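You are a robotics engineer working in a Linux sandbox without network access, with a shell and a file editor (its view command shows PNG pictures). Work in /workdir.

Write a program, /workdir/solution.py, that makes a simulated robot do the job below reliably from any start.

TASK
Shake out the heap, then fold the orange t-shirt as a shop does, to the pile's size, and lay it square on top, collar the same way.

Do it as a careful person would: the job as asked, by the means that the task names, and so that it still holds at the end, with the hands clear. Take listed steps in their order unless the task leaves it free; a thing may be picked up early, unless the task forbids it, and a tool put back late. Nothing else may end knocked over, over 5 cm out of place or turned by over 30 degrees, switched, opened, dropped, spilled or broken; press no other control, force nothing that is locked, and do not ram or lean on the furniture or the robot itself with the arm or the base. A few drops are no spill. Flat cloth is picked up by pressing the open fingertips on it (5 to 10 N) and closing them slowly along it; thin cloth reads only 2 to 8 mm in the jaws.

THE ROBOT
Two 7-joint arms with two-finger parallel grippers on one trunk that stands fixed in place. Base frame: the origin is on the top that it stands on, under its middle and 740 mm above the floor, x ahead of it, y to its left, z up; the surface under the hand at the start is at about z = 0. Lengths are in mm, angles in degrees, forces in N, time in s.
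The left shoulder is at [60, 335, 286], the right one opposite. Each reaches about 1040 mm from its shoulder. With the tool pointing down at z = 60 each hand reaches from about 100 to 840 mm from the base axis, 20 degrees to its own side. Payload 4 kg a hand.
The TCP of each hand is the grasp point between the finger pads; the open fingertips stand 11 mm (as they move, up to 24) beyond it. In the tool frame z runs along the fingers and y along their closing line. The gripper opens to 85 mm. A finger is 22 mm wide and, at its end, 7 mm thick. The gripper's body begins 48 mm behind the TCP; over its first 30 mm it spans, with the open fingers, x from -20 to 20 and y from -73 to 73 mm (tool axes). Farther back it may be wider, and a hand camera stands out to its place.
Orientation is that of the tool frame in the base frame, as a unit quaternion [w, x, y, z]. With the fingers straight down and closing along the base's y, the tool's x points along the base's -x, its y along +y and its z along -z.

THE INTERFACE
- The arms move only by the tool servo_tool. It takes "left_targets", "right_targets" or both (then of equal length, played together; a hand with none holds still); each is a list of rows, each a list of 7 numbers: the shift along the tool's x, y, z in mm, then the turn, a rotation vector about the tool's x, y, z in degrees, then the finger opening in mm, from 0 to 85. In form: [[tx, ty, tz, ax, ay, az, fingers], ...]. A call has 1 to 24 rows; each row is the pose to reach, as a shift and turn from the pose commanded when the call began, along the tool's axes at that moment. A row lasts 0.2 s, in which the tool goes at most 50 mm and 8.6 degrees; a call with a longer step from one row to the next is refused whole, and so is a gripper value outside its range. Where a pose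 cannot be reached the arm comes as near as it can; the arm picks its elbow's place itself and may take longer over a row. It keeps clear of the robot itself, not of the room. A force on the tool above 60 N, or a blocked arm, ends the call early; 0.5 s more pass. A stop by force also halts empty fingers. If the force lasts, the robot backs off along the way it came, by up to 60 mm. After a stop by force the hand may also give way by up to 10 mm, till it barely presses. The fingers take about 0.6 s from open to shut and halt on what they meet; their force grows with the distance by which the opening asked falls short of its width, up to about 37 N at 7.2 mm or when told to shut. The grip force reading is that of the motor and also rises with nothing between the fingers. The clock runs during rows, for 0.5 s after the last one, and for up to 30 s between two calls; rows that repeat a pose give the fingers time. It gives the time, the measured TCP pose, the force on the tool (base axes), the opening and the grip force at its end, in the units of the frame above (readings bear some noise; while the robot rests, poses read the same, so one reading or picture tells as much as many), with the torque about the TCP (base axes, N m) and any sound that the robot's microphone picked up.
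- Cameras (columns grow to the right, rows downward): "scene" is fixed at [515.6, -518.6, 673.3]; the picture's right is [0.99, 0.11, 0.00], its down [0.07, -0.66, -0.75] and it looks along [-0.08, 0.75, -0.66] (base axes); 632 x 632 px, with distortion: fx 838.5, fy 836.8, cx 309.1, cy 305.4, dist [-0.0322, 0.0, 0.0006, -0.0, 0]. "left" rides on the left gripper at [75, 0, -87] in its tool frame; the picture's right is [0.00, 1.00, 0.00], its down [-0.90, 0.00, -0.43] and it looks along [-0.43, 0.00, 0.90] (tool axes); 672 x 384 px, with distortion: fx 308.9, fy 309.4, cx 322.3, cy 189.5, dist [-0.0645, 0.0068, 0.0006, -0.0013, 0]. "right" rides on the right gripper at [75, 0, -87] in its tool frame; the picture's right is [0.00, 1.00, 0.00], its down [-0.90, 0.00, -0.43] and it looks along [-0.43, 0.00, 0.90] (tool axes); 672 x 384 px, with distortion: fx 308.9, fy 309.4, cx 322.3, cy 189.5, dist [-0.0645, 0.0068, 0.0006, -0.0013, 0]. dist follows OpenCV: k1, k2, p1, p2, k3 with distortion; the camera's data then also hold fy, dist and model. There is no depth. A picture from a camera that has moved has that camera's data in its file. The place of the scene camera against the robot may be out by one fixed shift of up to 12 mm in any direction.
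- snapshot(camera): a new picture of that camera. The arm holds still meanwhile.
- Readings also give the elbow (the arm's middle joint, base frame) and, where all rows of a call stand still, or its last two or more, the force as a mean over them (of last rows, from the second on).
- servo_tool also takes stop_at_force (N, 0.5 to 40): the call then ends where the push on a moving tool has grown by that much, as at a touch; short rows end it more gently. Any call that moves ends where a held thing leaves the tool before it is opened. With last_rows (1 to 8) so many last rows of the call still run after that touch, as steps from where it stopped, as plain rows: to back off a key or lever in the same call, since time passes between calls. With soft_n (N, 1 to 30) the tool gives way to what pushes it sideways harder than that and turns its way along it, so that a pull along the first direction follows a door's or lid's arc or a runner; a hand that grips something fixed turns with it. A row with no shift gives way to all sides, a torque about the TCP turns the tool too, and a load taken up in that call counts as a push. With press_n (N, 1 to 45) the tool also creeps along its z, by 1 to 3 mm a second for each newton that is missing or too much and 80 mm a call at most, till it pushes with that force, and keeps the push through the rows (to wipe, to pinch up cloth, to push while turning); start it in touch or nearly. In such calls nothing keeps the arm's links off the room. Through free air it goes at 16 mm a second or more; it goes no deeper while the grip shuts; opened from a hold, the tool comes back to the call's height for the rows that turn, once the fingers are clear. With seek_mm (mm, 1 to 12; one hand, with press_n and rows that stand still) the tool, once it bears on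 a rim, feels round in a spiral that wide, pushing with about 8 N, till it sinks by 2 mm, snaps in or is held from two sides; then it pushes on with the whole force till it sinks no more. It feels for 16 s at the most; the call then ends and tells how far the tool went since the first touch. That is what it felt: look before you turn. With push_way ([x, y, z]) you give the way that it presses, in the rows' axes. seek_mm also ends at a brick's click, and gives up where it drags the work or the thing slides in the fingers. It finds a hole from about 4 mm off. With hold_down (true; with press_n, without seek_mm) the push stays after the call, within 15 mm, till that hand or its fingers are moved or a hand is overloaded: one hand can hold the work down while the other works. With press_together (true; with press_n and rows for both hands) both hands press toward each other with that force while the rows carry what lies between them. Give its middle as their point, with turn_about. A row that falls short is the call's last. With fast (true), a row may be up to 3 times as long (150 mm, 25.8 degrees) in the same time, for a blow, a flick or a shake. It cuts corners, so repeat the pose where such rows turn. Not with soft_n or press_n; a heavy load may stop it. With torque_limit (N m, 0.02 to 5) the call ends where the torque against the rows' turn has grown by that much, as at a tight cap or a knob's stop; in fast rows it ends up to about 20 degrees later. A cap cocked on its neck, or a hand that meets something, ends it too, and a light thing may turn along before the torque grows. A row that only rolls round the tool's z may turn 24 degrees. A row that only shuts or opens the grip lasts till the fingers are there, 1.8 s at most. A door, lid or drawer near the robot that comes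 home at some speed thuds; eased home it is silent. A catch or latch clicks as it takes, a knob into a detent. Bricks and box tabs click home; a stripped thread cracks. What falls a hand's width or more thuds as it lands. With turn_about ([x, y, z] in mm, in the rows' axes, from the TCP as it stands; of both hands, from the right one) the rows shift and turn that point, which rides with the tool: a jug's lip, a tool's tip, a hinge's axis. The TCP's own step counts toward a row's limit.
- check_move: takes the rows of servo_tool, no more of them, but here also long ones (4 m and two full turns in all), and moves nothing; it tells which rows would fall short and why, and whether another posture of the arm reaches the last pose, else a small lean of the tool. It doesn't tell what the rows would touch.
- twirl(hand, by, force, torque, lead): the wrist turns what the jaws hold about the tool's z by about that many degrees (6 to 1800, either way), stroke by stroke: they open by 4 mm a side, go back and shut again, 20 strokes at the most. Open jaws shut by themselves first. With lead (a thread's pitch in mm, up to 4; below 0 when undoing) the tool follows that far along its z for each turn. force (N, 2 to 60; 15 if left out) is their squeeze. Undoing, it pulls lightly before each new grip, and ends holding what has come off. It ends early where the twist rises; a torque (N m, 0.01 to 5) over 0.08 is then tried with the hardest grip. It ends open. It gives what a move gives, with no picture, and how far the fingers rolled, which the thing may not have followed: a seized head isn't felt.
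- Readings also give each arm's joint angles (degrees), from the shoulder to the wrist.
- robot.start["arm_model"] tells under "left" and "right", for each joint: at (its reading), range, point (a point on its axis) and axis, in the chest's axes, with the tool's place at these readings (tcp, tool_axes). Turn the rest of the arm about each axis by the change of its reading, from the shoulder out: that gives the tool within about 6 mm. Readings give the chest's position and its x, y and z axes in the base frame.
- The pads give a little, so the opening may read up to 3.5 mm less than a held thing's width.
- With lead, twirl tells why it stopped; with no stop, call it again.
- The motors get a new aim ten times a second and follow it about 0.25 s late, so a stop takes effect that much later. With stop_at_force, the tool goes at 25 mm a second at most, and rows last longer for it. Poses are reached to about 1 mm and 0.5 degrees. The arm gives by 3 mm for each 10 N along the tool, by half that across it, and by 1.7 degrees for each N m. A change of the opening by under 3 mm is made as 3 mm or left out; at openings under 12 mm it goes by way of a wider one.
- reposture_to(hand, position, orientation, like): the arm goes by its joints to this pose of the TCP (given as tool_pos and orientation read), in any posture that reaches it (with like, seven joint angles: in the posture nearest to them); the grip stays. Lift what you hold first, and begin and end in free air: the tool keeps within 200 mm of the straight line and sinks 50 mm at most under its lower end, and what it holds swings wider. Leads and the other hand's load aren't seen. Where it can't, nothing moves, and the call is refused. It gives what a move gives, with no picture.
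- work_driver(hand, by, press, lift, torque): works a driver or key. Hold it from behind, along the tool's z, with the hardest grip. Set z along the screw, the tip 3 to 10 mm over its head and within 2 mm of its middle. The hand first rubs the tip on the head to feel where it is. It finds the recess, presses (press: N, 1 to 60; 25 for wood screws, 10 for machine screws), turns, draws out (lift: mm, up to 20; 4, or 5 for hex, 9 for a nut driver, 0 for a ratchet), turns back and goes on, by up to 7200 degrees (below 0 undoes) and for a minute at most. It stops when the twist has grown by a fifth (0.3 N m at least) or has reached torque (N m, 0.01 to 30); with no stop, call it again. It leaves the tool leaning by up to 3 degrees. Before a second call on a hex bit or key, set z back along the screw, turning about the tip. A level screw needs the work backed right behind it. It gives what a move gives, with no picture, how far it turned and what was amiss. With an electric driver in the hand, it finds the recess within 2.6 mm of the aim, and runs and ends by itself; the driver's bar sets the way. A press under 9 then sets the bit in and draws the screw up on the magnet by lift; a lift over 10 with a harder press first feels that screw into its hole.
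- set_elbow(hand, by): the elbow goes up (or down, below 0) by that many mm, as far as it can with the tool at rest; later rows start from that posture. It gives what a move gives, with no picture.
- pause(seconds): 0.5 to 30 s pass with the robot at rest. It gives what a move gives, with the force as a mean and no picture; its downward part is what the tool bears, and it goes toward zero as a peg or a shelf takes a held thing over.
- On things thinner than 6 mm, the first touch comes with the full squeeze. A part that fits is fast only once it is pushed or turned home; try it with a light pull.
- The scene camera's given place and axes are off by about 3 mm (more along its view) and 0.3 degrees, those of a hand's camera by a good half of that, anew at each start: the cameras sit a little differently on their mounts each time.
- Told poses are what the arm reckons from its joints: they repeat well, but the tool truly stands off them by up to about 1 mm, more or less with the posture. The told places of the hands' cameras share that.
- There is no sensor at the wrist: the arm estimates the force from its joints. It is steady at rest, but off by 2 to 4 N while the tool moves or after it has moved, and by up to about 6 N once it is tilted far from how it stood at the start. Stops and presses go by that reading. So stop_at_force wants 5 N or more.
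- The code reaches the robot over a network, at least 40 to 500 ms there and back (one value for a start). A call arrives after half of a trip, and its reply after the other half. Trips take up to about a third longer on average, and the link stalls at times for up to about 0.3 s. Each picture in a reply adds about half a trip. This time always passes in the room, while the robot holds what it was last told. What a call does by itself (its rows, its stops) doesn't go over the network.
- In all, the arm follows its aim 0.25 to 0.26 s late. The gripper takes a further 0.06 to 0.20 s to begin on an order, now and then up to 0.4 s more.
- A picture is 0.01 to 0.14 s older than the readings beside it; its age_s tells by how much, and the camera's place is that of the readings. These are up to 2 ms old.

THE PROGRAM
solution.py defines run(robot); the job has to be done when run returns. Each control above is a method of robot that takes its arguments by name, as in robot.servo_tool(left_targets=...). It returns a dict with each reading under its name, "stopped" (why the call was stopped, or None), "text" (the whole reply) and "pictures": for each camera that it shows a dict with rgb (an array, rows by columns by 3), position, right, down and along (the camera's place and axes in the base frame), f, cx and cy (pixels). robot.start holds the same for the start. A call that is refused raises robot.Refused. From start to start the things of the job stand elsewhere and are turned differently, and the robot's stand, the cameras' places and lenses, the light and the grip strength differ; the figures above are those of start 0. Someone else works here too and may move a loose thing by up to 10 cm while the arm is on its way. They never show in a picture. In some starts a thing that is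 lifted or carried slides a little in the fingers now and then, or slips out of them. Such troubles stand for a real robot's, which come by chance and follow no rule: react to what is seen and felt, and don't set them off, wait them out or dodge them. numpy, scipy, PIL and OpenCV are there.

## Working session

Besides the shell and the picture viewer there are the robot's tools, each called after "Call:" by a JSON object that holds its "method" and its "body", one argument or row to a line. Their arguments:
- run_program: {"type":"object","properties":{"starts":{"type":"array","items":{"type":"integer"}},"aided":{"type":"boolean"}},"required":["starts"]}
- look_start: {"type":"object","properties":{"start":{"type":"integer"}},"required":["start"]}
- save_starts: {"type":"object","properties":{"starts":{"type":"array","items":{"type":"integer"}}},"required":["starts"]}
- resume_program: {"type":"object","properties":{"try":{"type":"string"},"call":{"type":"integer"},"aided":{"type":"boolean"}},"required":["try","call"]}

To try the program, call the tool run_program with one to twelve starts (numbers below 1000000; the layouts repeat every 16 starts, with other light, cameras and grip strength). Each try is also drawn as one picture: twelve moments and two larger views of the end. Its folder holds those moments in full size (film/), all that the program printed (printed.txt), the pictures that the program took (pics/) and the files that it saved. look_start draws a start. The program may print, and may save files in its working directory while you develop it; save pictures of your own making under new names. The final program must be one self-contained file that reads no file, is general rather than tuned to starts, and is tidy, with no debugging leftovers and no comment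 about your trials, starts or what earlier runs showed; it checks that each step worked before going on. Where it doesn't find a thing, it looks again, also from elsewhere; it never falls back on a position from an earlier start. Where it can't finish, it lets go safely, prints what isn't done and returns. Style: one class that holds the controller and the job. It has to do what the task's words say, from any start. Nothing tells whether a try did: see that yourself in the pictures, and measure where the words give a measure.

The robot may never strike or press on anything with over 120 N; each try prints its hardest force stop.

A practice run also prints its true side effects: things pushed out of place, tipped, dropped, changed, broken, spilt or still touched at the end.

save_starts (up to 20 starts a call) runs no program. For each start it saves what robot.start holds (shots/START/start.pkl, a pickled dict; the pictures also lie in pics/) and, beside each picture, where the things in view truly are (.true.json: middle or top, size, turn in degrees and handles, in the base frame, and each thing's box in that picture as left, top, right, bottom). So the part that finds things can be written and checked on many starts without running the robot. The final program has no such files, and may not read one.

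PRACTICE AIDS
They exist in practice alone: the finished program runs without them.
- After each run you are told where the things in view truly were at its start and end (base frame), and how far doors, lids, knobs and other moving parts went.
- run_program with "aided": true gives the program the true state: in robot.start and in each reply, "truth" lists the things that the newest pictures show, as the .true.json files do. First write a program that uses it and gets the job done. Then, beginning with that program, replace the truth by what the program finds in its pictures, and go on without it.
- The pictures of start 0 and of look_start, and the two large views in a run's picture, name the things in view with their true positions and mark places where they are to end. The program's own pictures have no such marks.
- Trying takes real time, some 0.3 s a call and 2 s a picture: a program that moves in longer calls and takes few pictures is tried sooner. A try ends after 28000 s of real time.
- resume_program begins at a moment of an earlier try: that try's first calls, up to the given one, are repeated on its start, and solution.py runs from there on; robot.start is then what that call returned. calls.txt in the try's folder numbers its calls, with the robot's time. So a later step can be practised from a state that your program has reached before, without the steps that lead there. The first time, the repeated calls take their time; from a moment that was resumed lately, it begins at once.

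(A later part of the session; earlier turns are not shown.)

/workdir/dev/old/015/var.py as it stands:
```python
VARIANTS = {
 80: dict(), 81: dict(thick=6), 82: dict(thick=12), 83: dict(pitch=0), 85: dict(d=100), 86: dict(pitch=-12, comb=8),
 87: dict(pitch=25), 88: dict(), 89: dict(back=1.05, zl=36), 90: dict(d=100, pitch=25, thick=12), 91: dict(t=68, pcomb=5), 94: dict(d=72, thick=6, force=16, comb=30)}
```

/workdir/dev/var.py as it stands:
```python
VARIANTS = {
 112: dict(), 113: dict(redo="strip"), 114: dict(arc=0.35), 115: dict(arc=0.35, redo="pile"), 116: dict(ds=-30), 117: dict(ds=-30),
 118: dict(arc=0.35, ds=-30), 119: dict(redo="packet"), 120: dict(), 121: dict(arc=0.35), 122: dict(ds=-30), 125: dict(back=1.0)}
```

View /tmp/v.png

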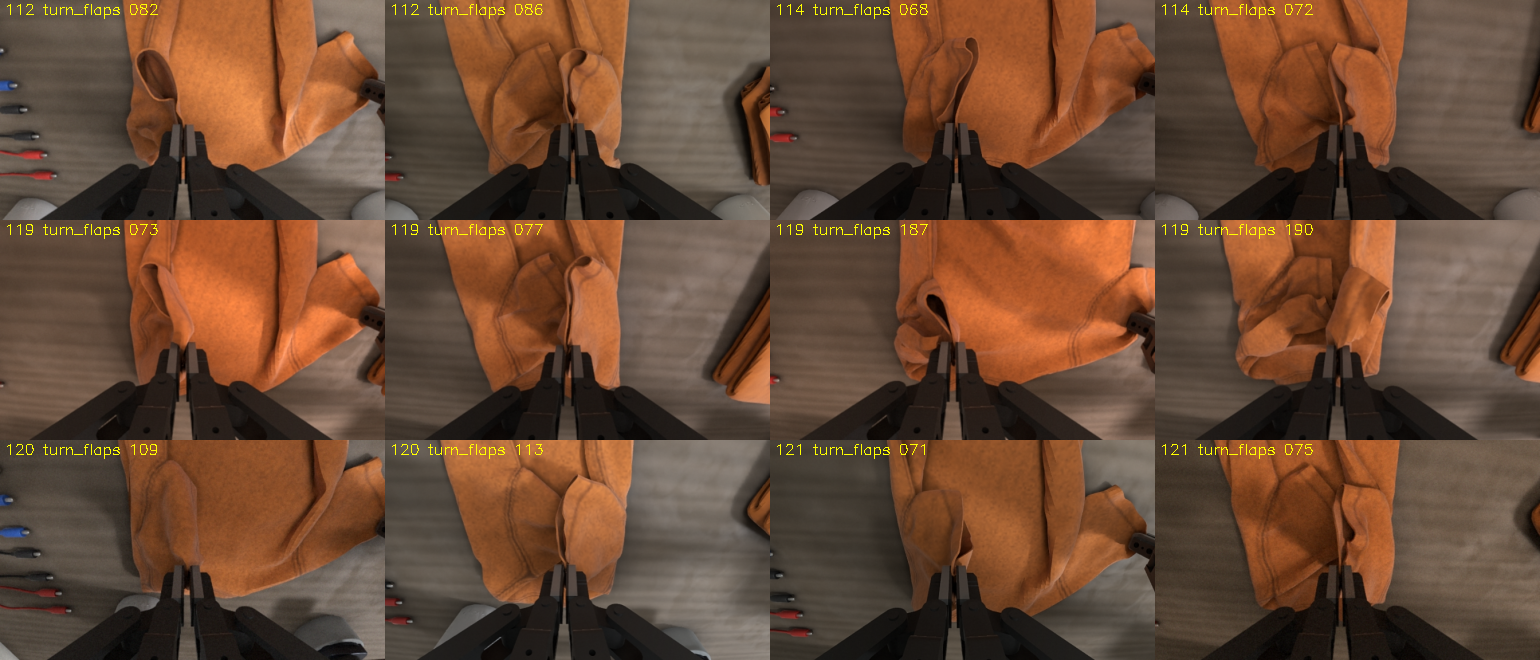

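```bash
cd /workdir/dev; ls; wc -l p*.py hook*.py var.py; cat p0_head.py p1_motion.py
```

```text
base.py
dry.py
ed.py
hmap.py
hook0.py
hook1.py
judge.py
kin.py
mk.sh
mos.py
off.py
old
own.py
p0_head.py
p1_motion.py
p2_sight.py
p3_find.py
p4_hand.py
p5_job.py
raw.py
rep.py
s1.py
see.py
sm.sh
stage.py
stops.sh
survey_view.py
t_hem.py
t_pack.py
var.py
vis.py
x_check.py
   54 p0_head.py
  162 p1_motion.py
   78 p2_sight.py
  190 p3_find.py
  182 p4_hand.py
  108 p5_job.py
   24 hook0.py
   14 hook1.py
    3 var.py
  815 total
"""Shake out a heaped t-shirt, fold it as a shop does and lay it square on its pile.

A pose is [x, y, z of the fingertips, yaw, lean toward +x, lean toward +y, opening];
the two hands' poses go together as an array of two rows, left then right.
A frame is [x, y, heading] on the table; in it, s runs along the heading and t to its left.
"""
from contextlib import suppress
from itertools import permutations

import cv2
import numpy as np
from scipy import ndimage
from scipy.spatial.transform import Rotation

HANDS = ("left", "right")
SIDE = np.array([1, -1])
BOTH = np.array([True, True])
X, Y, Z, YAW, LEAN_X, LEAN_Y, GAP = range(7)
DOWN = Rotation.from_quat([0, 1, 0, 0])

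# The hand as balls (x, y, z from the fingertips, radius): wrist, barrel, knuckles, camera, plug.
HAND_BALLS = np.array([[0, 0, -333, 64], [0, 0, -170, 48], [0, 46, -90, 25], [0, -46, -90, 25],
                       [72, 0, -130, 38], [-42, 0, -135, 26]], float)
COLUMN_RADIUS = 47
ELBOW_SWING = (0, -40)
LEANS = np.mgrid[-45:46, -45:46].reshape(2, -1).T.astype(float)

# The table is mapped on a grid of CELL mm.
CELL = 2.0
GRID = np.stack(np.meshgrid(np.arange(0, 900, CELL), np.arange(-800, 900, CELL), indexing="ij"), -1)
SEARCH = np.array([[0, 0], [90, 0], [0, -130], [0, 130], [-90, 0]])

# The shirt lying open, in mm: its body, and the middle of a cuff from the middle of the hem.
WIDTH, LENGTH = 310, 435
CUFF_S, CUFF_T = -285, 222

# How often the whole job, the spreading and any other step are tried.
ROUNDS, SPREADS, TRIES = 3, 10, 3


class ShirtFolder:
    def __init__(self, robot):
        self.robot = robot
        self.reading = robot.start
        joints = np.array([robot.start["arm_model"][hand]["point"] for hand in HANDS])
        self.shoulders = joints[:, 0] * [1, 1, 0] + robot.start["chest position"]
        self.upper_arm, self.forearm = np.linalg.norm(np.diff(joints[0, 1::2], axis=0), axis=1)
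        self.walls = np.array([np.inf, np.inf])
        self.pile = self.pile_size = self.lane = self.place = self.colour = None
        self.pile_top = 0
        self.stacked = False
        self.shirt = np.zeros(GRID.shape[:2], bool)
        self.pose = self.measured_pose([min(85, self.reading[hand + "_width"]) for hand in HANDS])

    # ---- Geometry ----

    @staticmethod
    def axes(heading):
        """Rows: the unit vectors along a heading and to its left."""
        c, s = np.cos(np.radians(heading)), np.sin(np.radians(heading))
        return np.array([[c, s], [-s, c]])

    @staticmethod
    def heading(vector):
        return np.degrees(np.arctan2(vector[..., 1], vector[..., 0]))

    @staticmethod
    def wrap(angle, period=360):
        return (angle + period / 2) % period - period / 2

    def to_table(self, frame, points):
        return frame[:2] + np.asarray(points) @ self.axes(frame[2])

    def to_frame(self, frame, points):
        return (points - frame[:2]) @ self.axes(frame[2]).T

    @staticmethod
    def tilt(lean):
        return Rotation.from_rotvec(lean @ [[0, -1, 0], [1, 0, 0]], degrees=True)

    def attitude(self, yaw, lean):
        return self.tilt(lean) * Rotation.from_euler("z", yaw, degrees=True) * DOWN

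    @staticmethod
    def finger_reach(gap):
        """How far the fingertips stand beyond the TCP; they swing forward as they shut."""
        return np.sqrt(57.15 ** 2 - (gap / 2 - 4.9) ** 2) - 32.04

    def tool(self, pose):
        """The TCP and the orientation of one hand's pose."""
        turn = self.attitude(pose[YAW], pose[LEAN_X:GAP])
        return pose[:YAW] - turn.apply([0, 0, self.finger_reach(pose[GAP])]), turn

    def pair(self, frame, s, t, z, yaw, ahead=0, outward=0, gap=0):
        """Poses mirrored about a frame's axis; each value is one number or one for each hand."""
        s, t, z, yaw, ahead, outward, gap, _ = np.broadcast_arrays(s, t, z, yaw, ahead, outward, gap, SIDE)
        lean = np.c_[ahead, SIDE * outward] @ self.axes(frame[2])
        return np.c_[self.to_table(frame, np.c_[s, SIDE * t]), z, frame[2] + SIDE * yaw, lean, gap]

    @staticmethod
    def vary(pose, z=None, rise=0, gap=None, shift=0):
        pose = pose.copy()
        pose[:, :Z] += shift
        pose[:, Z] = (pose[:, Z] if z is None else z) + rise
        if gap is not None:
            pose[:, GAP] = gap
        return pose

    # ---- Motion ----

    def read(self, name):
        return np.array([self.reading[f"{hand}_{name}"] for hand in HANDS])

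    def bearing(self, i, point):
        """The direction of a point from an arm's shoulder, counted toward that arm's side."""
        return SIDE[i] * self.heading(point[:Z] - self.shoulders[i, :Z])

    def measured_pose(self, gaps):
        poses = []
        for i, gap in enumerate(gaps):
            turn = Rotation.from_quat(np.roll(self.read("orientation")[i], -1))
            along = turn.apply([0, 0, 1])
            lean = along[:2] / max(np.hypot(*along[:2]), 1e-9) * np.degrees(np.arccos(min(-along[2], 1)))
            tip = self.read("tool_pos")[i] + along * self.finger_reach(gap)
            yaw = (self.tilt(lean).inv() * turn * DOWN.inv()).as_rotvec(degrees=True)[2]
            wound = SIDE[i] * (180 + self.bearing(i, tip) - self.read("joint angles")[i, 6])
            poses.append([*tip, wound + self.wrap(yaw - wound), *lean, gap])
        return np.array(poses)

    def strain(self, i, pose, leans):
        """For each lean, how far a hand is beyond its arm's reach or too near a wall or column."""
        turns = self.attitude(pose[YAW], leans).as_matrix()
        balls = pose[:YAW] + np.einsum("nij,bj->nbi", turns, HAND_BALLS[:, :3])
        radii = HAND_BALLS[:, 3]
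        wrist = balls[:, 0] - self.shoulders[i]
        reach, level = np.linalg.norm(wrist, axis=1), np.hypot(wrist[:, X], wrist[:, Y])
        crook = (self.forearm ** 2 + reach ** 2 - self.upper_arm ** 2) / (2 * self.forearm * reach)
        slope = np.arctan2(wrist[:, Z], level) - np.arccos(np.clip(crook, -1, 1))
        forearm = np.c_[wrist[:, :Z] * (np.cos(slope) / level)[:, None], np.sin(slope)]
        bend = np.degrees(np.arccos(np.clip(np.sum(forearm * turns[:, :, 2], axis=1), -1, 1)))
        excess = [0 * reach, 258 - reach, reach - 712, 5 * (bend - 113),
                  (balls[..., :Z] + radii[:, None] + 13 - self.walls).max(axis=(1, 2))]
        for j, column in enumerate(self.shoulders):
            above = np.maximum(balls[..., Z] - column[Z], 0) * (j == i)
            away = np.hypot(np.linalg.norm(balls[..., :Z] - column[:Z], axis=2), above)
            excess.append((radii + COLUMN_RADIUS + 30 - away).max(axis=1))
        return np.max(excess, axis=0)

    def fit(self, poses, uneven=1):
        """The nearest poses that the arms can take, by leaning the hands about their fingertips.

        A lean that lifts one finger above the other counts uneven times as much.
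        """
        poses = poses.copy()
        poses[:, :Z] = np.minimum(poses[:, :Z], self.walls - 36)
        for i, pose in enumerate(poses):
            if self.strain(i, pose, pose[None, LEAN_X:GAP])[0] > 0:
                change = (LEANS - pose[LEAN_X:GAP]) @ self.axes(pose[YAW]).T
                cost = np.hypot(change[:, 0], uneven * change[:, 1]) + 50 * self.strain(i, pose, LEANS)
                pose[LEAN_X:GAP] = LEANS[np.argmin(cost)]
            wrist = pose[:YAW] + self.tool(pose)[1].apply(HAND_BALLS[0, :3])
            middle = SIDE[i] * (180 + self.bearing(i, wrist))
            pose[YAW] = np.clip(pose[YAW], middle - 145, middle + 145)
        return poses

    def between(self, a, b, step, turn):
        """Evenly spaced poses after a, up to b, within a step and a turn of each other."""
        way = max(np.linalg.norm(self.tool(p)[0] - self.tool(q)[0]) for p, q in zip(a, b))
        angle = np.linalg.norm((b - a)[:, YAW:GAP], axis=1).max()
        return np.linspace(a, b, 1 + int(np.ceil(max(way / step, angle / turn, 1))))[1:]

    def move(self, *goals, step=40, fast=False, **options):
        """Take the hands through the goals, step mm a row; raise RuntimeError if they fall short."""
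        most = 3 if fast else 1
        path = [self.pose]
        for goal in goals:
            for poses in self.between(path[-1], self.fit(goal), step, 7 * most):
                path.extend(self.between(path[-1], self.fit(poses), 47 * most, 7.6 * most))
        for first in range(1, len(path), 24):
            self.play(np.array(path[first:first + 24]), fast=fast, **options)

    def play(self, path, **options):
        for i, hand in enumerate(HANDS):
            origin, start = self.tool(self.pose[i])
            rows = []
            for pose in path[:, i]:
                tcp, turn = self.tool(pose)
                rows.append([*start.inv().apply(tcp - origin),
                             *(start.inv() * turn).as_rotvec(degrees=True), np.clip(pose[GAP], 0, 85)])
            options[hand + "_targets"] = np.array(rows).tolist()
        self.reading = self.robot.servo_tool(**options)
        trouble = self.reading["stopped"] or next((key for key in self.reading if "out of reach" in key), None)
        self.pose = self.measured_pose(path[-1, :, GAP]) if trouble else path[-1]
        if trouble:
            raise RuntimeError(trouble)

    def ease_arms(self):
        """Bring each elbow back to where it keeps clear of the wall and of the other arm."""
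        for i, swing in enumerate(ELBOW_SWING):
            joints = self.read("joint angles")[i]
            if abs(joints[2] - swing) > 20 or joints[1] < -15:
                tcp, turn = self.tool(self.pose[i])
                like = [0.75 * swing - self.bearing(i, tcp), abs(joints[1]), swing, joints[3], 0, *joints[5:]]
                with suppress(self.robot.Refused):
                    self.reading = self.robot.reposture_to(hand=HANDS[i], position=tcp.tolist(), like=np.array(like).tolist(),
                                                           orientation=np.roll(turn.as_quat(), 1).tolist())

    def hover(self, poses):
        """Take the empty hands up and over to poses high above the table."""
        try:
            self.move(self.vary(self.pose, z=np.maximum(self.pose[:, Z], 170)), poses, poses, step=100, fast=True)
        except RuntimeError:
            self.ease_arms()
            self.move(poses, poses)
        self.ease_arms()
```

```bash
cd /workdir/dev; cat p2_sight.py p3_find.py
```

```text
    # ---- Sight ----

    def snap(self, i):
        return self.robot.snapshot(camera=HANDS[i])["pictures"][HANDS[i]]

    @staticmethod
    def project(picture, z):
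        """The pixel of each grid cell at height z, and whether it shows beside the open fingers."""
        rays = np.dstack([GRID, np.full(GRID.shape[:2], z)]) - picture["position"]
        depth = np.maximum(rays @ picture["along"], 1)
        x, y = rays @ picture["right"] / depth, rays @ picture["down"] / depth
        k1, k2, p1, p2, k3 = picture["dist"]
        r2 = np.minimum(x * x + y * y, 3)
        scale = 1 + r2 * (k1 + r2 * (k2 + r2 * k3))
        u = picture["f"] * (x * scale + 2 * p1 * x * y + p2 * (r2 + 2 * x * x)) + picture["cx"]
        v = picture["fy"] * (y * scale + p1 * (r2 + 2 * y * y) + 2 * p2 * x * y) + picture["cy"]
        rows, columns = picture["rgb"].shape[:2]
        inside = (r2 < 3) & (u > 1) & (u < columns - 2) & (v > 1) & (v < rows - 14)
        return u.astype(np.float32), v.astype(np.float32), inside & ((y < 0.125) | (np.abs(x) < 0.32))

    def top_view(self, pictures, z):
        """Log colours on the grid relative to the bare table's, each cell from the nearest camera."""
        total, weights = 0, 0
        for picture in pictures:
            u, v, seen = self.project(picture, z)
            rgb = cv2.GaussianBlur(picture["rgb"].astype(np.float32), (0, 0), 0.7)
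            colour = np.log(cv2.remap(rgb, u, v, cv2.INTER_LINEAR) + 4)
            camera = picture["position"][:Z]
            near = np.all(GRID < np.minimum(self.walls, camera + 200), axis=2)
            table = seen & near & (colour[..., 0] - colour[..., 2] < 0.7)
            weight = seen * np.exp(-np.linalg.norm(GRID - camera, axis=2) / 30)
            total = total + weight[..., None] * (colour - np.median(colour[table], axis=0))
            weights = weights + weight
        return (total / np.maximum(weights, 1e-30)[..., None]).astype(np.float32), weights > 0

    @staticmethod
    def orange(colour):
        """Where orange cloth lies, its print included."""
        red, green = colour[..., 0] - colour[..., 1], colour[..., 1] - colour[..., 2]
        mask = (red > 0.2) & (green > 0.17) & (red + green > 0.52) & (green < 3.5 * red)
        return ndimage.binary_opening(ndimage.binary_fill_holes(mask), iterations=2)

    @staticmethod
    def ink(colour, cloth):
        """The white and the dark parts of the print on a piece of cloth."""
        grey = ndimage.binary_erosion(cloth, iterations=2) & (colour[..., 0] - colour[..., 2] < 0.3)
        return grey & (colour[..., 2] > 0.4), grey & (colour[..., 0] < 0)

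    @staticmethod
    def blobs(mask, least=12000):
        """The separate pieces of a mask that cover at least so many square mm, largest first."""
        labels, _ = ndimage.label(mask)
        areas = np.bincount(labels.ravel())[1:] * CELL ** 2
        return [labels == k + 1 for k in np.argsort(-areas) if areas[k] >= least]

    def find_walls(self, colour, seen):
        """Where the table ends ahead and on the left: the strongest straight change of colour."""
        walls = []
        bare = np.where((seen & ~self.orange(colour))[..., None], colour, np.nan)
        for axis, view in ((X, bare), (Y, bare.swapaxes(0, 1))):
            places = np.unique(GRID[..., axis])[4:-4]
            if walls:
                view = view[:, :int(walls[0] / CELL)]
            change = view[8:] - view[:-8]
            lines = (places > 400) & (np.isfinite(change[..., 0]).sum(axis=1) * CELL > 200)
            change = np.nanmedian(change[lines], axis=1)
            strength = np.abs(change[:, 1]) + 3 * np.abs(change[:, 0] - change[:, 1])
            walls.append(places[lines][np.argmax(strength)] - 2 * CELL)
        return np.array(walls)

    @staticmethod
    def clutter(colour, seen):
        """Where anything stands out from the table around it."""
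        levels = np.clip(colour * 80 + 128, 0, 255).astype(np.uint8)
        change = (levels - cv2.medianBlur(levels, 25).astype(float)) / 80
        stands_out = (np.abs(change).max(axis=2) > 0.3) | (np.ptp(colour, axis=2) > 0.5)
        return ndimage.binary_opening(stands_out & ndimage.binary_erosion(seen, iterations=6))

    # ---- Finding things ----

    def look(self, place):
        """Pictures of both hand cameras from high above a place."""
        self.hover(self.pair(np.array([*place, 0]), 0, 150, 450, 90, outward=-10, gap=85))
        return [self.snap(0), self.snap(1)]

    def look_at_pile(self, place):
        """A picture of the right hand's camera from straight above the pile."""
        s = [max(0, 380 - place[X]), 0]
        self.hover(self.pair(np.array([*place, 0]), s, [400, 45], 420, 90, ahead=[0, -10], outward=-13, gap=85))
        return self.snap(1)

    @staticmethod
    def sample(values, points):
        cells = np.round((points - GRID[0, 0]) / CELL).astype(int)
        cells = np.clip(cells, 0, np.array(values.shape[:2]) - 1)
        return values[cells[..., 0], cells[..., 1]]

    def on_pile(self, margin):
        return np.all(np.abs(self.to_frame(self.pile, GRID)) < self.pile_size / 2 + margin, axis=2)

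    def print_frame(self, colour, cloth):
        """The middle of the print on a piece of cloth and its heading toward the collar, if it shows."""
        white, dark = self.ink(colour, cloth)
        if white.sum() * CELL ** 2 < 1500 or not dark.any():
            return None
        middle = GRID[white].mean(axis=0)
        return np.array([*middle, self.heading(middle - GRID[dark].mean(axis=0))])

    def printed(self, picture, z):
        """The piece of cloth, apart from where the shirt last lay, that shows the most print; and the print."""
        colour, _ = self.top_view([picture], z)
        pieces = [cloth for cloth in self.blobs(self.orange(colour)) if not np.any(cloth & self.shirt)]
        if not pieces:
            return None, None
        cloth = max(pieces, key=lambda piece: self.ink(colour, piece)[0].sum())
        return cloth, self.print_frame(colour, cloth)

    def survey(self):
        """Find the walls, the pile, the heap and a free lane in which to lay the shirt out."""
        between_hands = np.array([350, self.pose[:, Y].mean()])
        self.ease_arms()
        for offset in SEARCH:
            pictures = self.look(between_hands + offset)
            colour, seen = self.top_view(pictures, 0)
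            self.walls = self.find_walls(colour, seen)
            pile, mark = self.printed(pictures[1], 0)
            if mark is None:
                continue
            heaps = [cloth for cloth in self.blobs(self.orange(colour)) if not np.any(cloth & pile)]
            if heaps:
                self.find_pile(mark[:2], pictures[1])
                self.place = GRID[heaps[0]].mean(axis=0)
                cloths = ndimage.binary_dilation(heaps[0] | pile, iterations=15)
                self.choose_lane(self.clutter(colour, seen) & ~cloths | self.on_pile(0))
                return
        raise RuntimeError("the heap and the pile were not both found")

    def print_height(self, pictures):
        """The height of a print above the table, from its parallax in two pictures."""
        marks = [self.printed(picture, 0)[1][:2] for picture in pictures]
        slants = [(p["position"][:Z] - mark) / p["position"][Z] for p, mark in zip(pictures, marks)]
        parallax = slants[0] - slants[1]
        return (marks[1] - marks[0]) @ parallax / (parallax @ parallax)

    def find_pile(self, place, from_afar=None):
        """The pile's frame, heading toward the collar, and size; given a picture from afar, also its height."""
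        for offset in SEARCH:
            above = self.look_at_pile(place + offset)
            if from_afar and self.printed(above, 0)[1] is not None:
                self.pile_top = self.print_height([from_afar, above]) + 4
            cloth, mark = self.printed(above, 0.7 * self.pile_top)
            if mark is not None:
                centre, _, angle = cv2.minAreaRect(GRID[cloth].astype(np.float32))
                self.pile = np.array([*centre, mark[2] + self.wrap(angle - mark[2], 90)])
                self.pile_size = np.ptp(self.to_frame(self.pile, GRID[cloth]), axis=0) + CELL
                return
        raise RuntimeError("the pile was not found")

    def choose_lane(self, taken):
        """Where the hem is to lie so that the open shirt keeps clear of everything else."""
        x = min(630, self.walls[X] - 66)
        taken = taken & (GRID[..., X] > self.shoulders[0, X] + 80) & (GRID[..., X] < x)
        room = (ndimage.distance_transform_edt(~taken) - ndimage.distance_transform_edt(taken)) * CELL
        s = np.arange(-LENGTH + 60, 0, 10.0)
        half = np.where(np.abs(s - CUFF_S) < 60, CUFF_T + 10, WIDTH / 2 + 15)
        shape = np.concatenate([np.c_[s, half * share] for share in np.linspace(-1, 1, 41)])
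        ys = self.place[Y] + np.arange(-200, 200, 4)
        clearance = np.array([self.sample(room, shape + [x, y]).min() for y in ys])
        y = ys[np.argmax(np.minimum(clearance, 30) - 0.05 * np.abs(ys))]
        self.lane = np.array([min(x, max(590, 560 + 0.4 * abs(y))), y, 0])

    def find_shirt(self):
        """Map the shirt from above its middle."""
        for offset in (SEARCH[0], *SEARCH):
            above = self.place + offset
            self.colour, _ = self.top_view(self.look(above), 6)
            found = self.blobs(self.orange(self.colour) & ~self.on_pile(6))
            if found:
                self.shirt, self.place, self.stacked = found[0], GRID[found[0]].mean(axis=0), False
                if np.linalg.norm(self.place - above) < 70 + np.linalg.norm(offset):
                    return
        raise RuntimeError("the shirt was not found")

    # ---- The shirt's shape ----

    def tip(self, way):
        """A grip just inside the outermost point of the shirt along a way, clear of the pile."""
        points = GRID[self.shirt & ~self.on_pile(25)]
        along = points @ way / np.linalg.norm(way)
        return points[along > along.max() - 25].mean(axis=0)

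    def two_ends(self, way=None):
        """Grips at both ends of the shirt along a way, else along its longest one."""
        if way is None:
            hull = cv2.convexHull(GRID[self.shirt].astype(np.float32))[:, 0]
            way = max((hull[:, None] - hull).reshape(-1, 2), key=np.linalg.norm)
        return [self.tip(way), self.tip(-way)]

    def triangle(self):
        """The tip that lies farthest aside of the two ends, the end nearer to it and the other end."""
        ends = self.two_ends()
        aside = self.axes(self.heading(ends[0] - ends[1]))[1]
        apex = max(self.two_ends(aside), key=lambda tip: abs((tip - ends[0]) @ aside))
        return apex, *sorted(ends, key=lambda end: np.linalg.norm(end - apex))

    def corners(self):
        """The points at which the outline turns sharply outward."""
        outlines, _ = cv2.findContours(self.shirt.astype(np.uint8), cv2.RETR_EXTERNAL, cv2.CHAIN_APPROX_NONE)
        columns, rows = max(outlines, key=len)[:, 0].T
        cover = cv2.GaussianBlur(self.shirt.astype(np.float32), (0, 0), 16 / CELL)[rows, columns]
        return GRID[rows, columns][(cover < 0.43) & (cover == ndimage.minimum_filter1d(cover, 31, mode="wrap"))]

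    def find_hem(self):
        """The frame, heading outward, and half the span of a square-cornered end as wide as the body."""
        best, hem = 0.85, (None, 0)
        for left, right in permutations(self.corners(), 2):
            half = np.linalg.norm(left - right) / 2
            if not 0.72 < 2 * half / WIDTH < 1.1:
                continue
            frame = np.array([*(left + right) / 2, self.wrap(self.heading(left - right) - 90)])
            fits = []
            for beyond in (-18, 18):
                rim = [np.linspace([beyond, -half + 20], [beyond, half - 20], 20)]
                rim += [np.linspace([-20, t], [-140, t], 10) for t in SIDE * (WIDTH / 2 - 4 + 2 * beyond)]
                fits.append(self.sample(self.shirt, self.to_table(frame, np.concatenate(rim))) == (beyond < 0))
            if np.mean(fits) > best:
                best, hem = np.mean(fits), (frame, half)
        return hem

    def face_up(self):
        return self.ink(self.colour, self.shirt)[0].sum() * CELL ** 2 > 600

    def extent(self, origin, heading):
        """How far the shirt reaches from a point along a heading."""
        points = self.to_frame(np.array([*origin, heading]), GRID[self.shirt])
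        return points[np.abs(points[:, 1]) < 4, 0].max(initial=0)

    def edges(self, frame, s):
        """How far the shirt reaches to the left and to the right of a frame's axis at s."""
        return np.array([self.extent(self.to_table(frame, [at, 0]), frame[2] + 90 * side)
                         for at, side in np.broadcast(s, SIDE)])

    def body(self, stretch):
        """The frame at the far end, midway between the sides along a stretch; the length and the width."""
        frame = np.array([*self.place, 0])
        for _ in range(3):
            along = self.to_frame(frame, GRID[self.shirt])[:, 0]
            end = np.percentile(along, 98) + 0.018 * np.ptp(along)
            back = np.linspace(30, stretch, 20)
            edges = np.array([self.edges(frame, end - s) for s in back])
            slope, offset = np.polyfit(-back, edges @ SIDE / 2, 1)
            frame = np.array([*self.to_table(frame, [end, offset]), frame[2] + np.degrees(np.arctan(slope))])
        return frame, end - along.min(), np.median(edges.sum(axis=1))

    def outermost(self, frame, stretch, line):
        """For each side, the s along a stretch at which the shirt stands out most beyond a line."""
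        s, t = self.to_frame(frame, GRID[self.shirt]).T
        places = []
        for side in SIDE:
            beyond = np.where((s > stretch[0]) & (s < stretch[1]), side * t, 0) - line
            places.append(s[beyond > beyond.max() - np.clip(beyond.max() / 2, 4, 35)].mean())
        return np.array(places)

    def box(self, frame):
        """The middle and the size of the shirt in a frame."""
        points = self.to_frame(frame, GRID[self.shirt])
        return (points.min(axis=0) + points.max(axis=0)) / 2, np.ptp(points, axis=0)
```

```bash
cd /workdir/dev; cat p4_hand.py
```

```text
    # ---- Handling cloth ----

    def sideways(self, frame):
        """For each hand, the way from its side toward a frame's axis."""
        return -np.outer(SIDE, self.axes(frame[2])[1])

    def lengthways(self, frame):
        return np.tile(self.axes(frame[2])[0], (2, 1))

    def holding(self, least=0.8):
        return (self.pose[:, GAP] == 0) & (self.read("width") > least)

    def pinch(self, edges, inward, depth=22, thickness=2, force=8, busy=BOTH):
        """The busy hands take hold of edges of cloth, depth mm inward of them.

        The inner finger pins the cloth while the outer one slides along beneath and turns the edge up.
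        """
        def closing(gap):
            poses = self.vary(edges, gap=gap, shift=inward * (depth - gap / 2))
            poses[:, LEAN_X:GAP] += inward * np.degrees(np.arcsin(thickness / (max(gap, 13, 2 * thickness) + 7)))
            poses = self.fit(poses, uneven=3)
            for pose, way, needed in zip(poses, inward, busy):
                across, along, _ = self.tool(pose)[1].as_matrix().T
                rise = along[Z] * np.sign(along[:Z] @ way) * (gap / 2 + 3.5)
                pose[Z] += max(rise, thickness - rise) + 5 * abs(across[Z]) if needed else 100
            return poses

        start = closing(depth + 10)
        self.move(self.vary(start, rise=185), self.vary(start, rise=65), step=100, fast=True)
        free = self.read("ft_force")[:, Z]
        self.move(*[self.vary(start, rise=rise) for rise in (14, 6, 2, 0)])
        press = np.clip(0.3 * (force + free - self.read("ft_force")[:, Z]), -6, 7)
        self.move(*[self.vary(closing(gap), rise=-press) for gap in (*np.linspace(depth + 10, 13, 5), 0, 0)])
        self.move(self.vary(self.pose, rise=12))
        if not self.holding(0.52 * thickness)[busy].all():
            self.let_go(-inward, 8)
            raise RuntimeError("the cloth was missed")

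    def release(self, poses, onward, comb, gap=26):
        """Poses that open the jaws onward, then comb the edge that they held flat that way."""
        return [self.vary(poses, gap=gap, rise=rise, shift=onward * (gap / 2 + share * comb))
                for rise, share in ((1, 0), (2, 0), (3, 0.3), (4, 0.65), (6, 1), (25, 1), (65, 1))]

    def let_go(self, onward, comb):
        self.move(*self.release(self.pose, onward, comb))

    def shake_and_lay(self, poses, end, drop):
        """Shake the shirt, which hangs drop mm, then lay it along the lane, the hands ending at x = end."""
        def hands(x, z):
            return self.vary(poses, z=np.where(busy, z, max(z, 170)), shift=[x, self.lane[Y]] - middle)

        busy = self.holding()
        if not busy.any():
            raise RuntimeError("the shirt slipped")
        middle = poses[busy, :Z].mean(axis=0)
        first = max(end + 40 - drop, 125)
        self.place = np.array([end + 40 - drop / 2, self.lane[Y]])
        self.move(*[hands(max(first, 300), z) for z in (480, 425, 495, 425, 495, 495)], step=140, fast=True)
        self.move(hands(first, drop + 45), hands(first, drop), hands(first + 15, drop - 40), hands(end - 20, 50),
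                  hands(end, 16), step=35)
        self.let_go(self.lengthways(self.lane), 25)

    def bring_back(self):
        """Lift the shirt clear by whatever is held of it and lay it in the lane."""
        shift = [300, self.lane[Y]] - self.pose[self.holding(), :Z].mean(axis=0)
        self.move(self.vary(self.pose, z=np.maximum(self.pose[:, Z], 260)), self.vary(self.pose, z=480, shift=shift / 2),
                  self.vary(self.pose, z=480, shift=shift))
        self.shake_and_lay(self.pose, self.lane[X] - 14, LENGTH - 10)

    def put_down(self):
        """After a mishap, leave the shirt on the table and free the hands."""
        with suppress(RuntimeError):
            if np.any(self.pose[self.holding(), Z] > 120):
                self.bring_back()
        with suppress(RuntimeError):
            low = np.where(self.holding(), np.minimum(self.pose[:, Z], self.pile_top + 40), self.pose[:, Z])
            self.move(self.vary(self.pose, z=low))
        self.move(self.vary(self.pose, gap=30), self.vary(self.pose, gap=30), self.vary(self.pose, gap=30, rise=50))

    def spread_by_ends(self, *ends):
        """Take the shirt by two ends, draw them apart till it is taut, shake it and lay it out."""
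        right, left = sorted(ends, key=lambda end: end[Y])
        frame = np.array([*(left + right) / 2, self.heading(left - right) - 90])
        half = np.linalg.norm(left - right) / 2
        self.pinch(self.pair(frame, 0, half + 6, 0, 0, outward=min(0, (half - 110) / 2)), self.sideways(frame))
        aloft = np.array([300, self.lane[Y], 0])
        half = max(half - 16, 85)
        self.move(self.vary(self.pose, z=160), self.pair(aloft, 0, half, 440, 0))
        half = max(half, CUFF_T - OPT["short"])
        try:
            self.move(self.pair(aloft, 0, half, 440, 0), step=4, stop_at_force=6)
        except RuntimeError:
            half = np.ptp(self.pose[:, Y]) / 2 - 10
        self.shake_and_lay(self.pair(aloft, 0, half, 440, 0), min(self.walls[X] - 80, 620), 370)

    def spread_by_hem(self, hem, half, facing):
        """Take the shirt by the corners of its hem, shake it and lay it out in the lane."""
        self.pinch(self.pair(np.array([*hem[:2], facing]), 0, half - 16, 0, 90), -self.lengthways(hem))
        aloft = self.pair(np.array([300, self.lane[Y], 0]), 0, half - 18, 470, 90)
        self.move(self.vary(aloft, z=250, shift=[80, 0]), aloft)
        self.shake_and_lay(aloft, self.lane[X] - 24, LENGTH - 10)

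    def spread(self, tried):
        """Shake the shirt by the two points that bring it nearer to lying open, face down, hem away."""
        hem, half = self.find_hem()
        apex, near, far = self.triangle()
        say("hem", hem, half, self.face_up(), self.shirt.sum() * 4, self.body(200))
        if hem is None:
            pairs = [self.two_ends(), self.two_ends(np.array([0, 1])), (apex, far)]
            ends = pairs[tried % 3]
            self.spread_by_ends(*(ends if np.linalg.norm(ends[0] - ends[1]) > 140 else pairs[0]))
        elif abs(hem[2]) > 60 and 2 * half > 0.9 * WIDTH:
            facing = self.wrap(hem[2] + 180 * self.face_up())
            self.spread_by_hem(hem, half, facing if abs(facing) < 115 else self.wrap(facing, 180))
        elif abs(hem[2]) < 60 and self.face_up():
            self.spread_by_ends(apex, near)
        else:
            self.spread_by_ends(*self.two_ends(self.axes(hem[2])[1]))

    def unfold(self, collar, floor=0):
        """Lift the shirt with one hand at a frame that heads out of its collar, so that it falls open."""
        facing = np.array([*collar[:2], self.wrap(collar[2], 180)])
        self.pinch(self.pair(facing, 0, [280, 0], floor, 90), -self.lengthways(collar), busy=SIDE < 0)
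        self.bring_back()

    def turn_flaps(self, frame, s, busy, line, height, slant, tried):
        """One busy hand after the other carries the edge at s over its fold line and lets go."""
        depth = 19 + 5 * tried
        t = np.where(busy, self.edges(frame, s), CUFF_T)
        self.pinch(self.pair(frame, s, t, 0, 180), self.sideways(frame), depth, force=8 + 2 * tried, busy=busy)
        cuffs = (s < CUFF_S + 60) & (t > line + 60)
        t = np.where(cuffs, np.maximum(t, CUFF_T - 12), t) - depth
        if cuffs.any():
            self.move(self.pair(frame, s, t, np.where(busy, 12, 110), 180), step=10)
        for i in np.flatnonzero(busy):
            arc = [self.pair(frame, s + slant * share, line + (t - line) * np.cos(np.pi * share),
                             8 + (height - 8) * share + 0.75 * (t - line) * np.sin(np.pi * share), 180)
                   for share in np.linspace(0, 1, 4 + int((t[i] - line) / 20))[1:]]
            if cuffs.any():
                self.move(*[np.where(np.c_[SIDE] == SIDE[i], poses, self.pose) for poses in arc[:-3]], step=44)
                self.snap(i); say("mid", i, frame, self.to_frame(frame, self.pose[i, :2]), self.pose[i, 2:])
                arc = arc[-3:]
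            arc += self.release(arc[-1], self.sideways(frame), OPT["fcomb"])
            arc.append(self.pair(frame, s, 190, 110, 180, gap=26))
            self.move(*[np.where(np.c_[SIDE] == SIDE[i], poses, self.pose) for poses in arc], step=44)

    def turn_collar(self, frame, length, tried):
        """Take both shoulders and carry them over to the hem."""
        inside = self.pair(frame, 75 - length, 25, 0, 45, ahead=-13, outward=-13)
        headings = frame[2] + 135 * SIDE
        outward = self.axes(headings)[0].T
        reach = np.array([[self.extent(pose[:Z], heading)] for pose, heading in zip(inside, headings)])
        self.pinch(self.vary(inside, shift=outward * reach), -outward, OPT["sdepth"] + 4 * tried, 3, 8 + 2 * tried)
        s, t = self.to_frame(frame, self.pose[:, :Z]).T
        crease = (min(OPT["over"], self.walls[X] - 15 - frame[X]) - length) / 2
        self.move(*[self.pair(frame, crease - (crease - s) * np.cos(np.pi * share), SIDE * t,
                              3 + OPT["zl"] * share + OPT["arc"] * (crease - s) * np.sin(np.pi * share),
                              45 + 90 * share, -14, -min(28, 14 + 36 * share))
                    for share in np.linspace(0, 1, 15)[1:]], step=46)
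        self.place = self.to_table(frame, [-100, 0])
        self.let_go(self.axes(frame[2] + 45 * SIDE)[0].T, OPT["comb"])

    def carry_to_pile(self, frame, t):
        """Scoop the folded shirt up by its sides, t from the frame's axis, and drape it onto the pile."""
        def hands(base, back, z, pitch=OPT["pitch"]):
            return self.pair(base, s - back, t, z, 180, pitch, -24)

        middle, size = self.box(frame)
        s, hang = middle[0] + size[0] / 2 - OPT["d"], size[0] - OPT["d"] - 3
        depth = np.clip(np.max(self.edges(frame, s) - t), 25, 70)
        self.pinch(self.pair(frame, s, t + depth, 0, 180), self.sideways(frame), depth, 9, 10)
        goal = np.array([*self.to_table(self.pile, [OPT["fwd"], 0] - middle), self.pile[2]])
        self.stacked = True
        top, back = self.pile_top, OPT["back"] * hang
        self.move(hands(frame, 25, 70), hands(frame, hang / 2, top + hang + 30), step=30)
        self.move(hands(goal, 80, top + hang + 30), hands(goal, back, top + hang + 15), step=35)
        if not self.holding().all():
            raise RuntimeError("the folded shirt slipped")
        self.move(hands(goal, back, top + 0.85 * hang), hands(goal, 0.2 * back, top + 50),
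                  hands(goal, 0, top + 20, 0), step=25)
        self.let_go(-self.sideways(goal), OPT["pcomb"])
```

```bash
cd /workdir/dev; cat p5_job.py hook0.py var.py hook1.py; cat mk.sh
```

```text
    # ---- The job ----

    def attempt(self, action, *arguments):
        """Do one piece of handling and tell whether it went through; if not, put the shirt down."""
        try:
            action(*arguments)
        except RuntimeError as trouble:
            say(f"Interrupted: {trouble}")
            self.put_down()
            return False
        return True

    def shake_out(self, first):
        """Spread the shirt till it lies flat and face down, collar toward the robot; give its hem's frame."""
        for tried in range(SPREADS + 1):
            frame, length, width = self.body(200)
            least = max(0.96 - 0.008 * tried, 0.92)
            if length > least * LENGTH and least < width / WIDTH < 1.1 and abs(frame[2]) < 20 and not self.face_up():
                say("open", frame, length, width)
                return frame
            if tried == SPREADS:
                raise RuntimeError("the shirt did not come to lie open")
            self.attempt(self.spread, first + tried)
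            self.find_shirt()

    def fold_in(self, frame, stretch, line, height, slant):
        """Fold whatever stands out beyond the lines on both sides along a stretch onto the back."""
        for tried in range(TRIES + 1):
            s = self.outermost(frame, stretch, line)
            busy = self.edges(frame, s) > line + 36
            say("flap", s, self.edges(frame, s))
            if not busy.any():
                return
            if tried == TRIES:
                raise RuntimeError("a side did not stay folded")
            self.attempt(self.turn_flaps, frame, s, busy, line, height, slant, tried)
            self.find_shirt()

    def fold_half(self):
        """Fold the collar over to the hem; give the hem's frame and the lower half's edges."""
        frame, length, width = self.body(350)
        lower = self.edges(frame, -70)
        say("strip", frame, length, width, [self.edges(frame, -s).round().tolist() for s in (20, 100, 200, 300, 360)])
        if any(abs(self.edges(frame, s).sum() - self.pile_size[1]) > 32 for s in (-100, -200, -300)):
            raise RuntimeError("the sides are not folded to the pile's width")
        for tried in range(TRIES):
            self.attempt(self.turn_collar, frame, length, tried)
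            self.find_shirt()
            if self.face_up():
                return frame, lower
            frame, length, _ = self.body(350)
        raise RuntimeError("the collar did not come over to the hem")

    def stack(self, frame, lower):
        """Lay the folded shirt on the pile; give the place that its print is to have there."""
        for tried in range(TRIES):
            self.find_pile(self.pile[:2])
            self.find_shirt()
            middle, size = self.box(frame)
            mark = self.print_frame(self.colour, self.shirt)
            say("packet", np.array([*self.to_table(frame, middle), frame[2]]), size, middle, mark)
            if mark is None or np.abs(size - self.pile_size).max() > 40:
                raise RuntimeError("the folded shirt is not of the pile's shape")
            if self.attempt(self.carry_to_pile, frame, np.maximum(lower - OPT["bite"] - 6 * tried, 45)):
                return self.to_frame(frame, mark[:2]) - middle
        raise RuntimeError("the folded shirt could not be carried")

    def lies_square(self, due):
        """Whether the shirt keeps within the pile's edges, its print upright and where it is due."""
        cloth, mark = self.printed(self.look_at_pile(self.pile[:2]), self.pile_top + 15)
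        if mark is None:
            return False
        beyond = np.max(np.abs(self.to_frame(self.pile, GRID[cloth])) - self.pile_size / 2)
        off = np.abs(self.to_frame(self.pile, mark[:2]) - due).max()
        say("final", beyond, self.to_frame(self.pile, mark[:2]) - due, self.wrap(mark[2] - self.pile[2]))
        return max(beyond, off) < 25 and abs(self.wrap(mark[2] - self.pile[2])) < 25

    def collar(self):
        """Where the collar of a half-folded shirt is likely to be: beyond the print, else toward the robot."""
        mark = self.print_frame(self.colour, self.shirt)
        frame = np.array([*self.place, 180 if mark is None else mark[2]])
        return np.array([*self.to_table(frame, [self.extent(self.place, frame[2]), 0]), frame[2]])

    def work(self):
        self.survey()
        say("survey", self.walls, self.pile, self.pile_size, self.pile_top, self.lane)
        for done in range(ROUNDS):
            if self.stacked:
                collar = np.array([*self.to_table(self.pile, [self.pile_size[0] / 2 - 18, 0]), self.pile[2]])
                self.attempt(self.unfold, collar, self.pile_top + 3)
            elif done:
                self.attempt(self.unfold, self.collar())
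            self.find_shirt()
            try:
                frame = self.shake_out(min(done, 1))
                line = self.pile_size[1] / 2
                self.fold_in(frame, (-76, -64), line + OPT["dH"], 10, 0)
                self.fold_in(frame, (-LENGTH, -150), line + OPT["dF"], 16, OPT["ds"])
                if OPT["redo"] == "strip" and not done: raise RuntimeError("test")
                half = self.fold_half()
                if OPT["redo"] == "packet" and not done: raise RuntimeError("test")
                due = self.stack(*half)
                if self.lies_square(due) and (OPT["redo"] != "pile" or done):
                    say("DONE")
                    return
            except RuntimeError as trouble:
                say(f"Starting over: {trouble}")
            if done: return
import os, time, json, traceback
_log = open("log.txt", "w")
def say(*a): print(*a, file=_log, flush=True)
START = int(os.getcwd().split("start")[-1].split("_")[0])
def things(r, name): return [o for o in r.get("truth") or [] if o["name"] == name]
class Spy:
    def __init__(s, robot):
        s.r = robot; s.start = robot.start; s.Refused = robot.Refused; s.t0 = time.time(); s.n = 0; s.truth = None
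    def __getattr__(s, name):
        def call(**kw):
            l = getattr(s.r, name)(**kw); s.n += 1
            who = "/".join(f.name for f in traceback.extract_stack()[-6:-1] if f.name not in ("move", "play", "run", "<listcomp>", "<module>", "work"))
            if name == "snapshot":
                t = things(l, "orange t-shirt")
                if t:
                    s.truth = t[0]
                    if kw["camera"] == "right": say("   truth", {k: np.round(v).astype(int).tolist() if k != "lies_open" else v for k, v in t[0].items() if k not in ("name", "box")})
                say(f"#{s.n} snap {kw['camera']} {who.split('/snap')[0].split('/')[-1]}")
            elif name == "check_move": say(l)
            else:
                I = lambda v: ",".join(str(int(round(x))) for x in v)
                say(f"#{s.n} [{time.time()-s.t0:.0f}s t={l['clock']}] {name[:5]} {who} n={len(kw.get('left_targets', []))}", *[f"| {I(l[h+'_tool_pos'])} F{I(l[h+'_ft_force'])} w{l[h+'_width']} E{I(l[h+'_elbow'])} J{I(l[h+'_joint angles'])}" for h in ("left", "right")], "STOP " + l["stopped"] if l["stopped"] else "", *[f"STOP {k}: {v}" for k, v in l.items() if "reach" in k or "sound" in k])
            return l
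        return call
VARIANTS = {
 112: dict(), 113: dict(redo="strip"), 114: dict(arc=0.35), 115: dict(arc=0.35, redo="pile"), 116: dict(ds=-30), 117: dict(ds=-30),
 118: dict(arc=0.35, ds=-30), 119: dict(redo="packet"), 120: dict(), 121: dict(arc=0.35), 122: dict(ds=-30), 125: dict(back=1.0)}
OPT = dict(dH=-8, dF=-15, ds=-15, over=32, zl=28, arc=0.5, sdepth=22, d=90, bite=30, fwd=6, comb=18, fcomb=15, pcomb=15, pitch=12, back=0.85, short=10, redo=None)
def run(robot):
    OPT.update(VARIANTS.get(START, {})); say(OPT)
    np.set_printoptions(precision=1, suppress=True, legacy="1.25")
    try:
        f = ShirtFolder(Spy(robot)); f.work()
        p = f.pose.copy(); p[1] = f.pair(f.pile, 0, 20, 420, 90, outward=-25.5, gap=85)[1]; f.move(p, p)
        pic = f.snap(1); l, t, r, b = f.robot.truth["box"]
        K = np.array([[pic["f"], 0, pic["cx"]], [0, pic["fy"], pic["cy"]], [0, 0, 1]])
        xy = cv2.undistortPoints(np.array([[[u, v] for u in (l, r) for v in (t, (t + b) / 2)] + [[(l + r) / 2, v] for v in (t, b)]], float), K, np.array(pic["dist"]))[:, 0]
        rays = np.c_[xy, np.ones(6)] @ np.array([pic["right"], pic["down"], pic["along"]])
        P = pic["position"] + rays * ((55 - pic["position"][2]) / rays[:, 2:])
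        say("aligned", f.to_frame(f.pile, P[:, :2]).round().tolist())
    except Exception: say(traceback.format_exc()[-900:])
#!/bin/bash
cd /workdir/dev; cat p[0-9]_*.py hook0.py var.py hook1.py > ../solution.py; python3 -c "import ast;ast.parse(open('/workdir/solution.py').read())"
```

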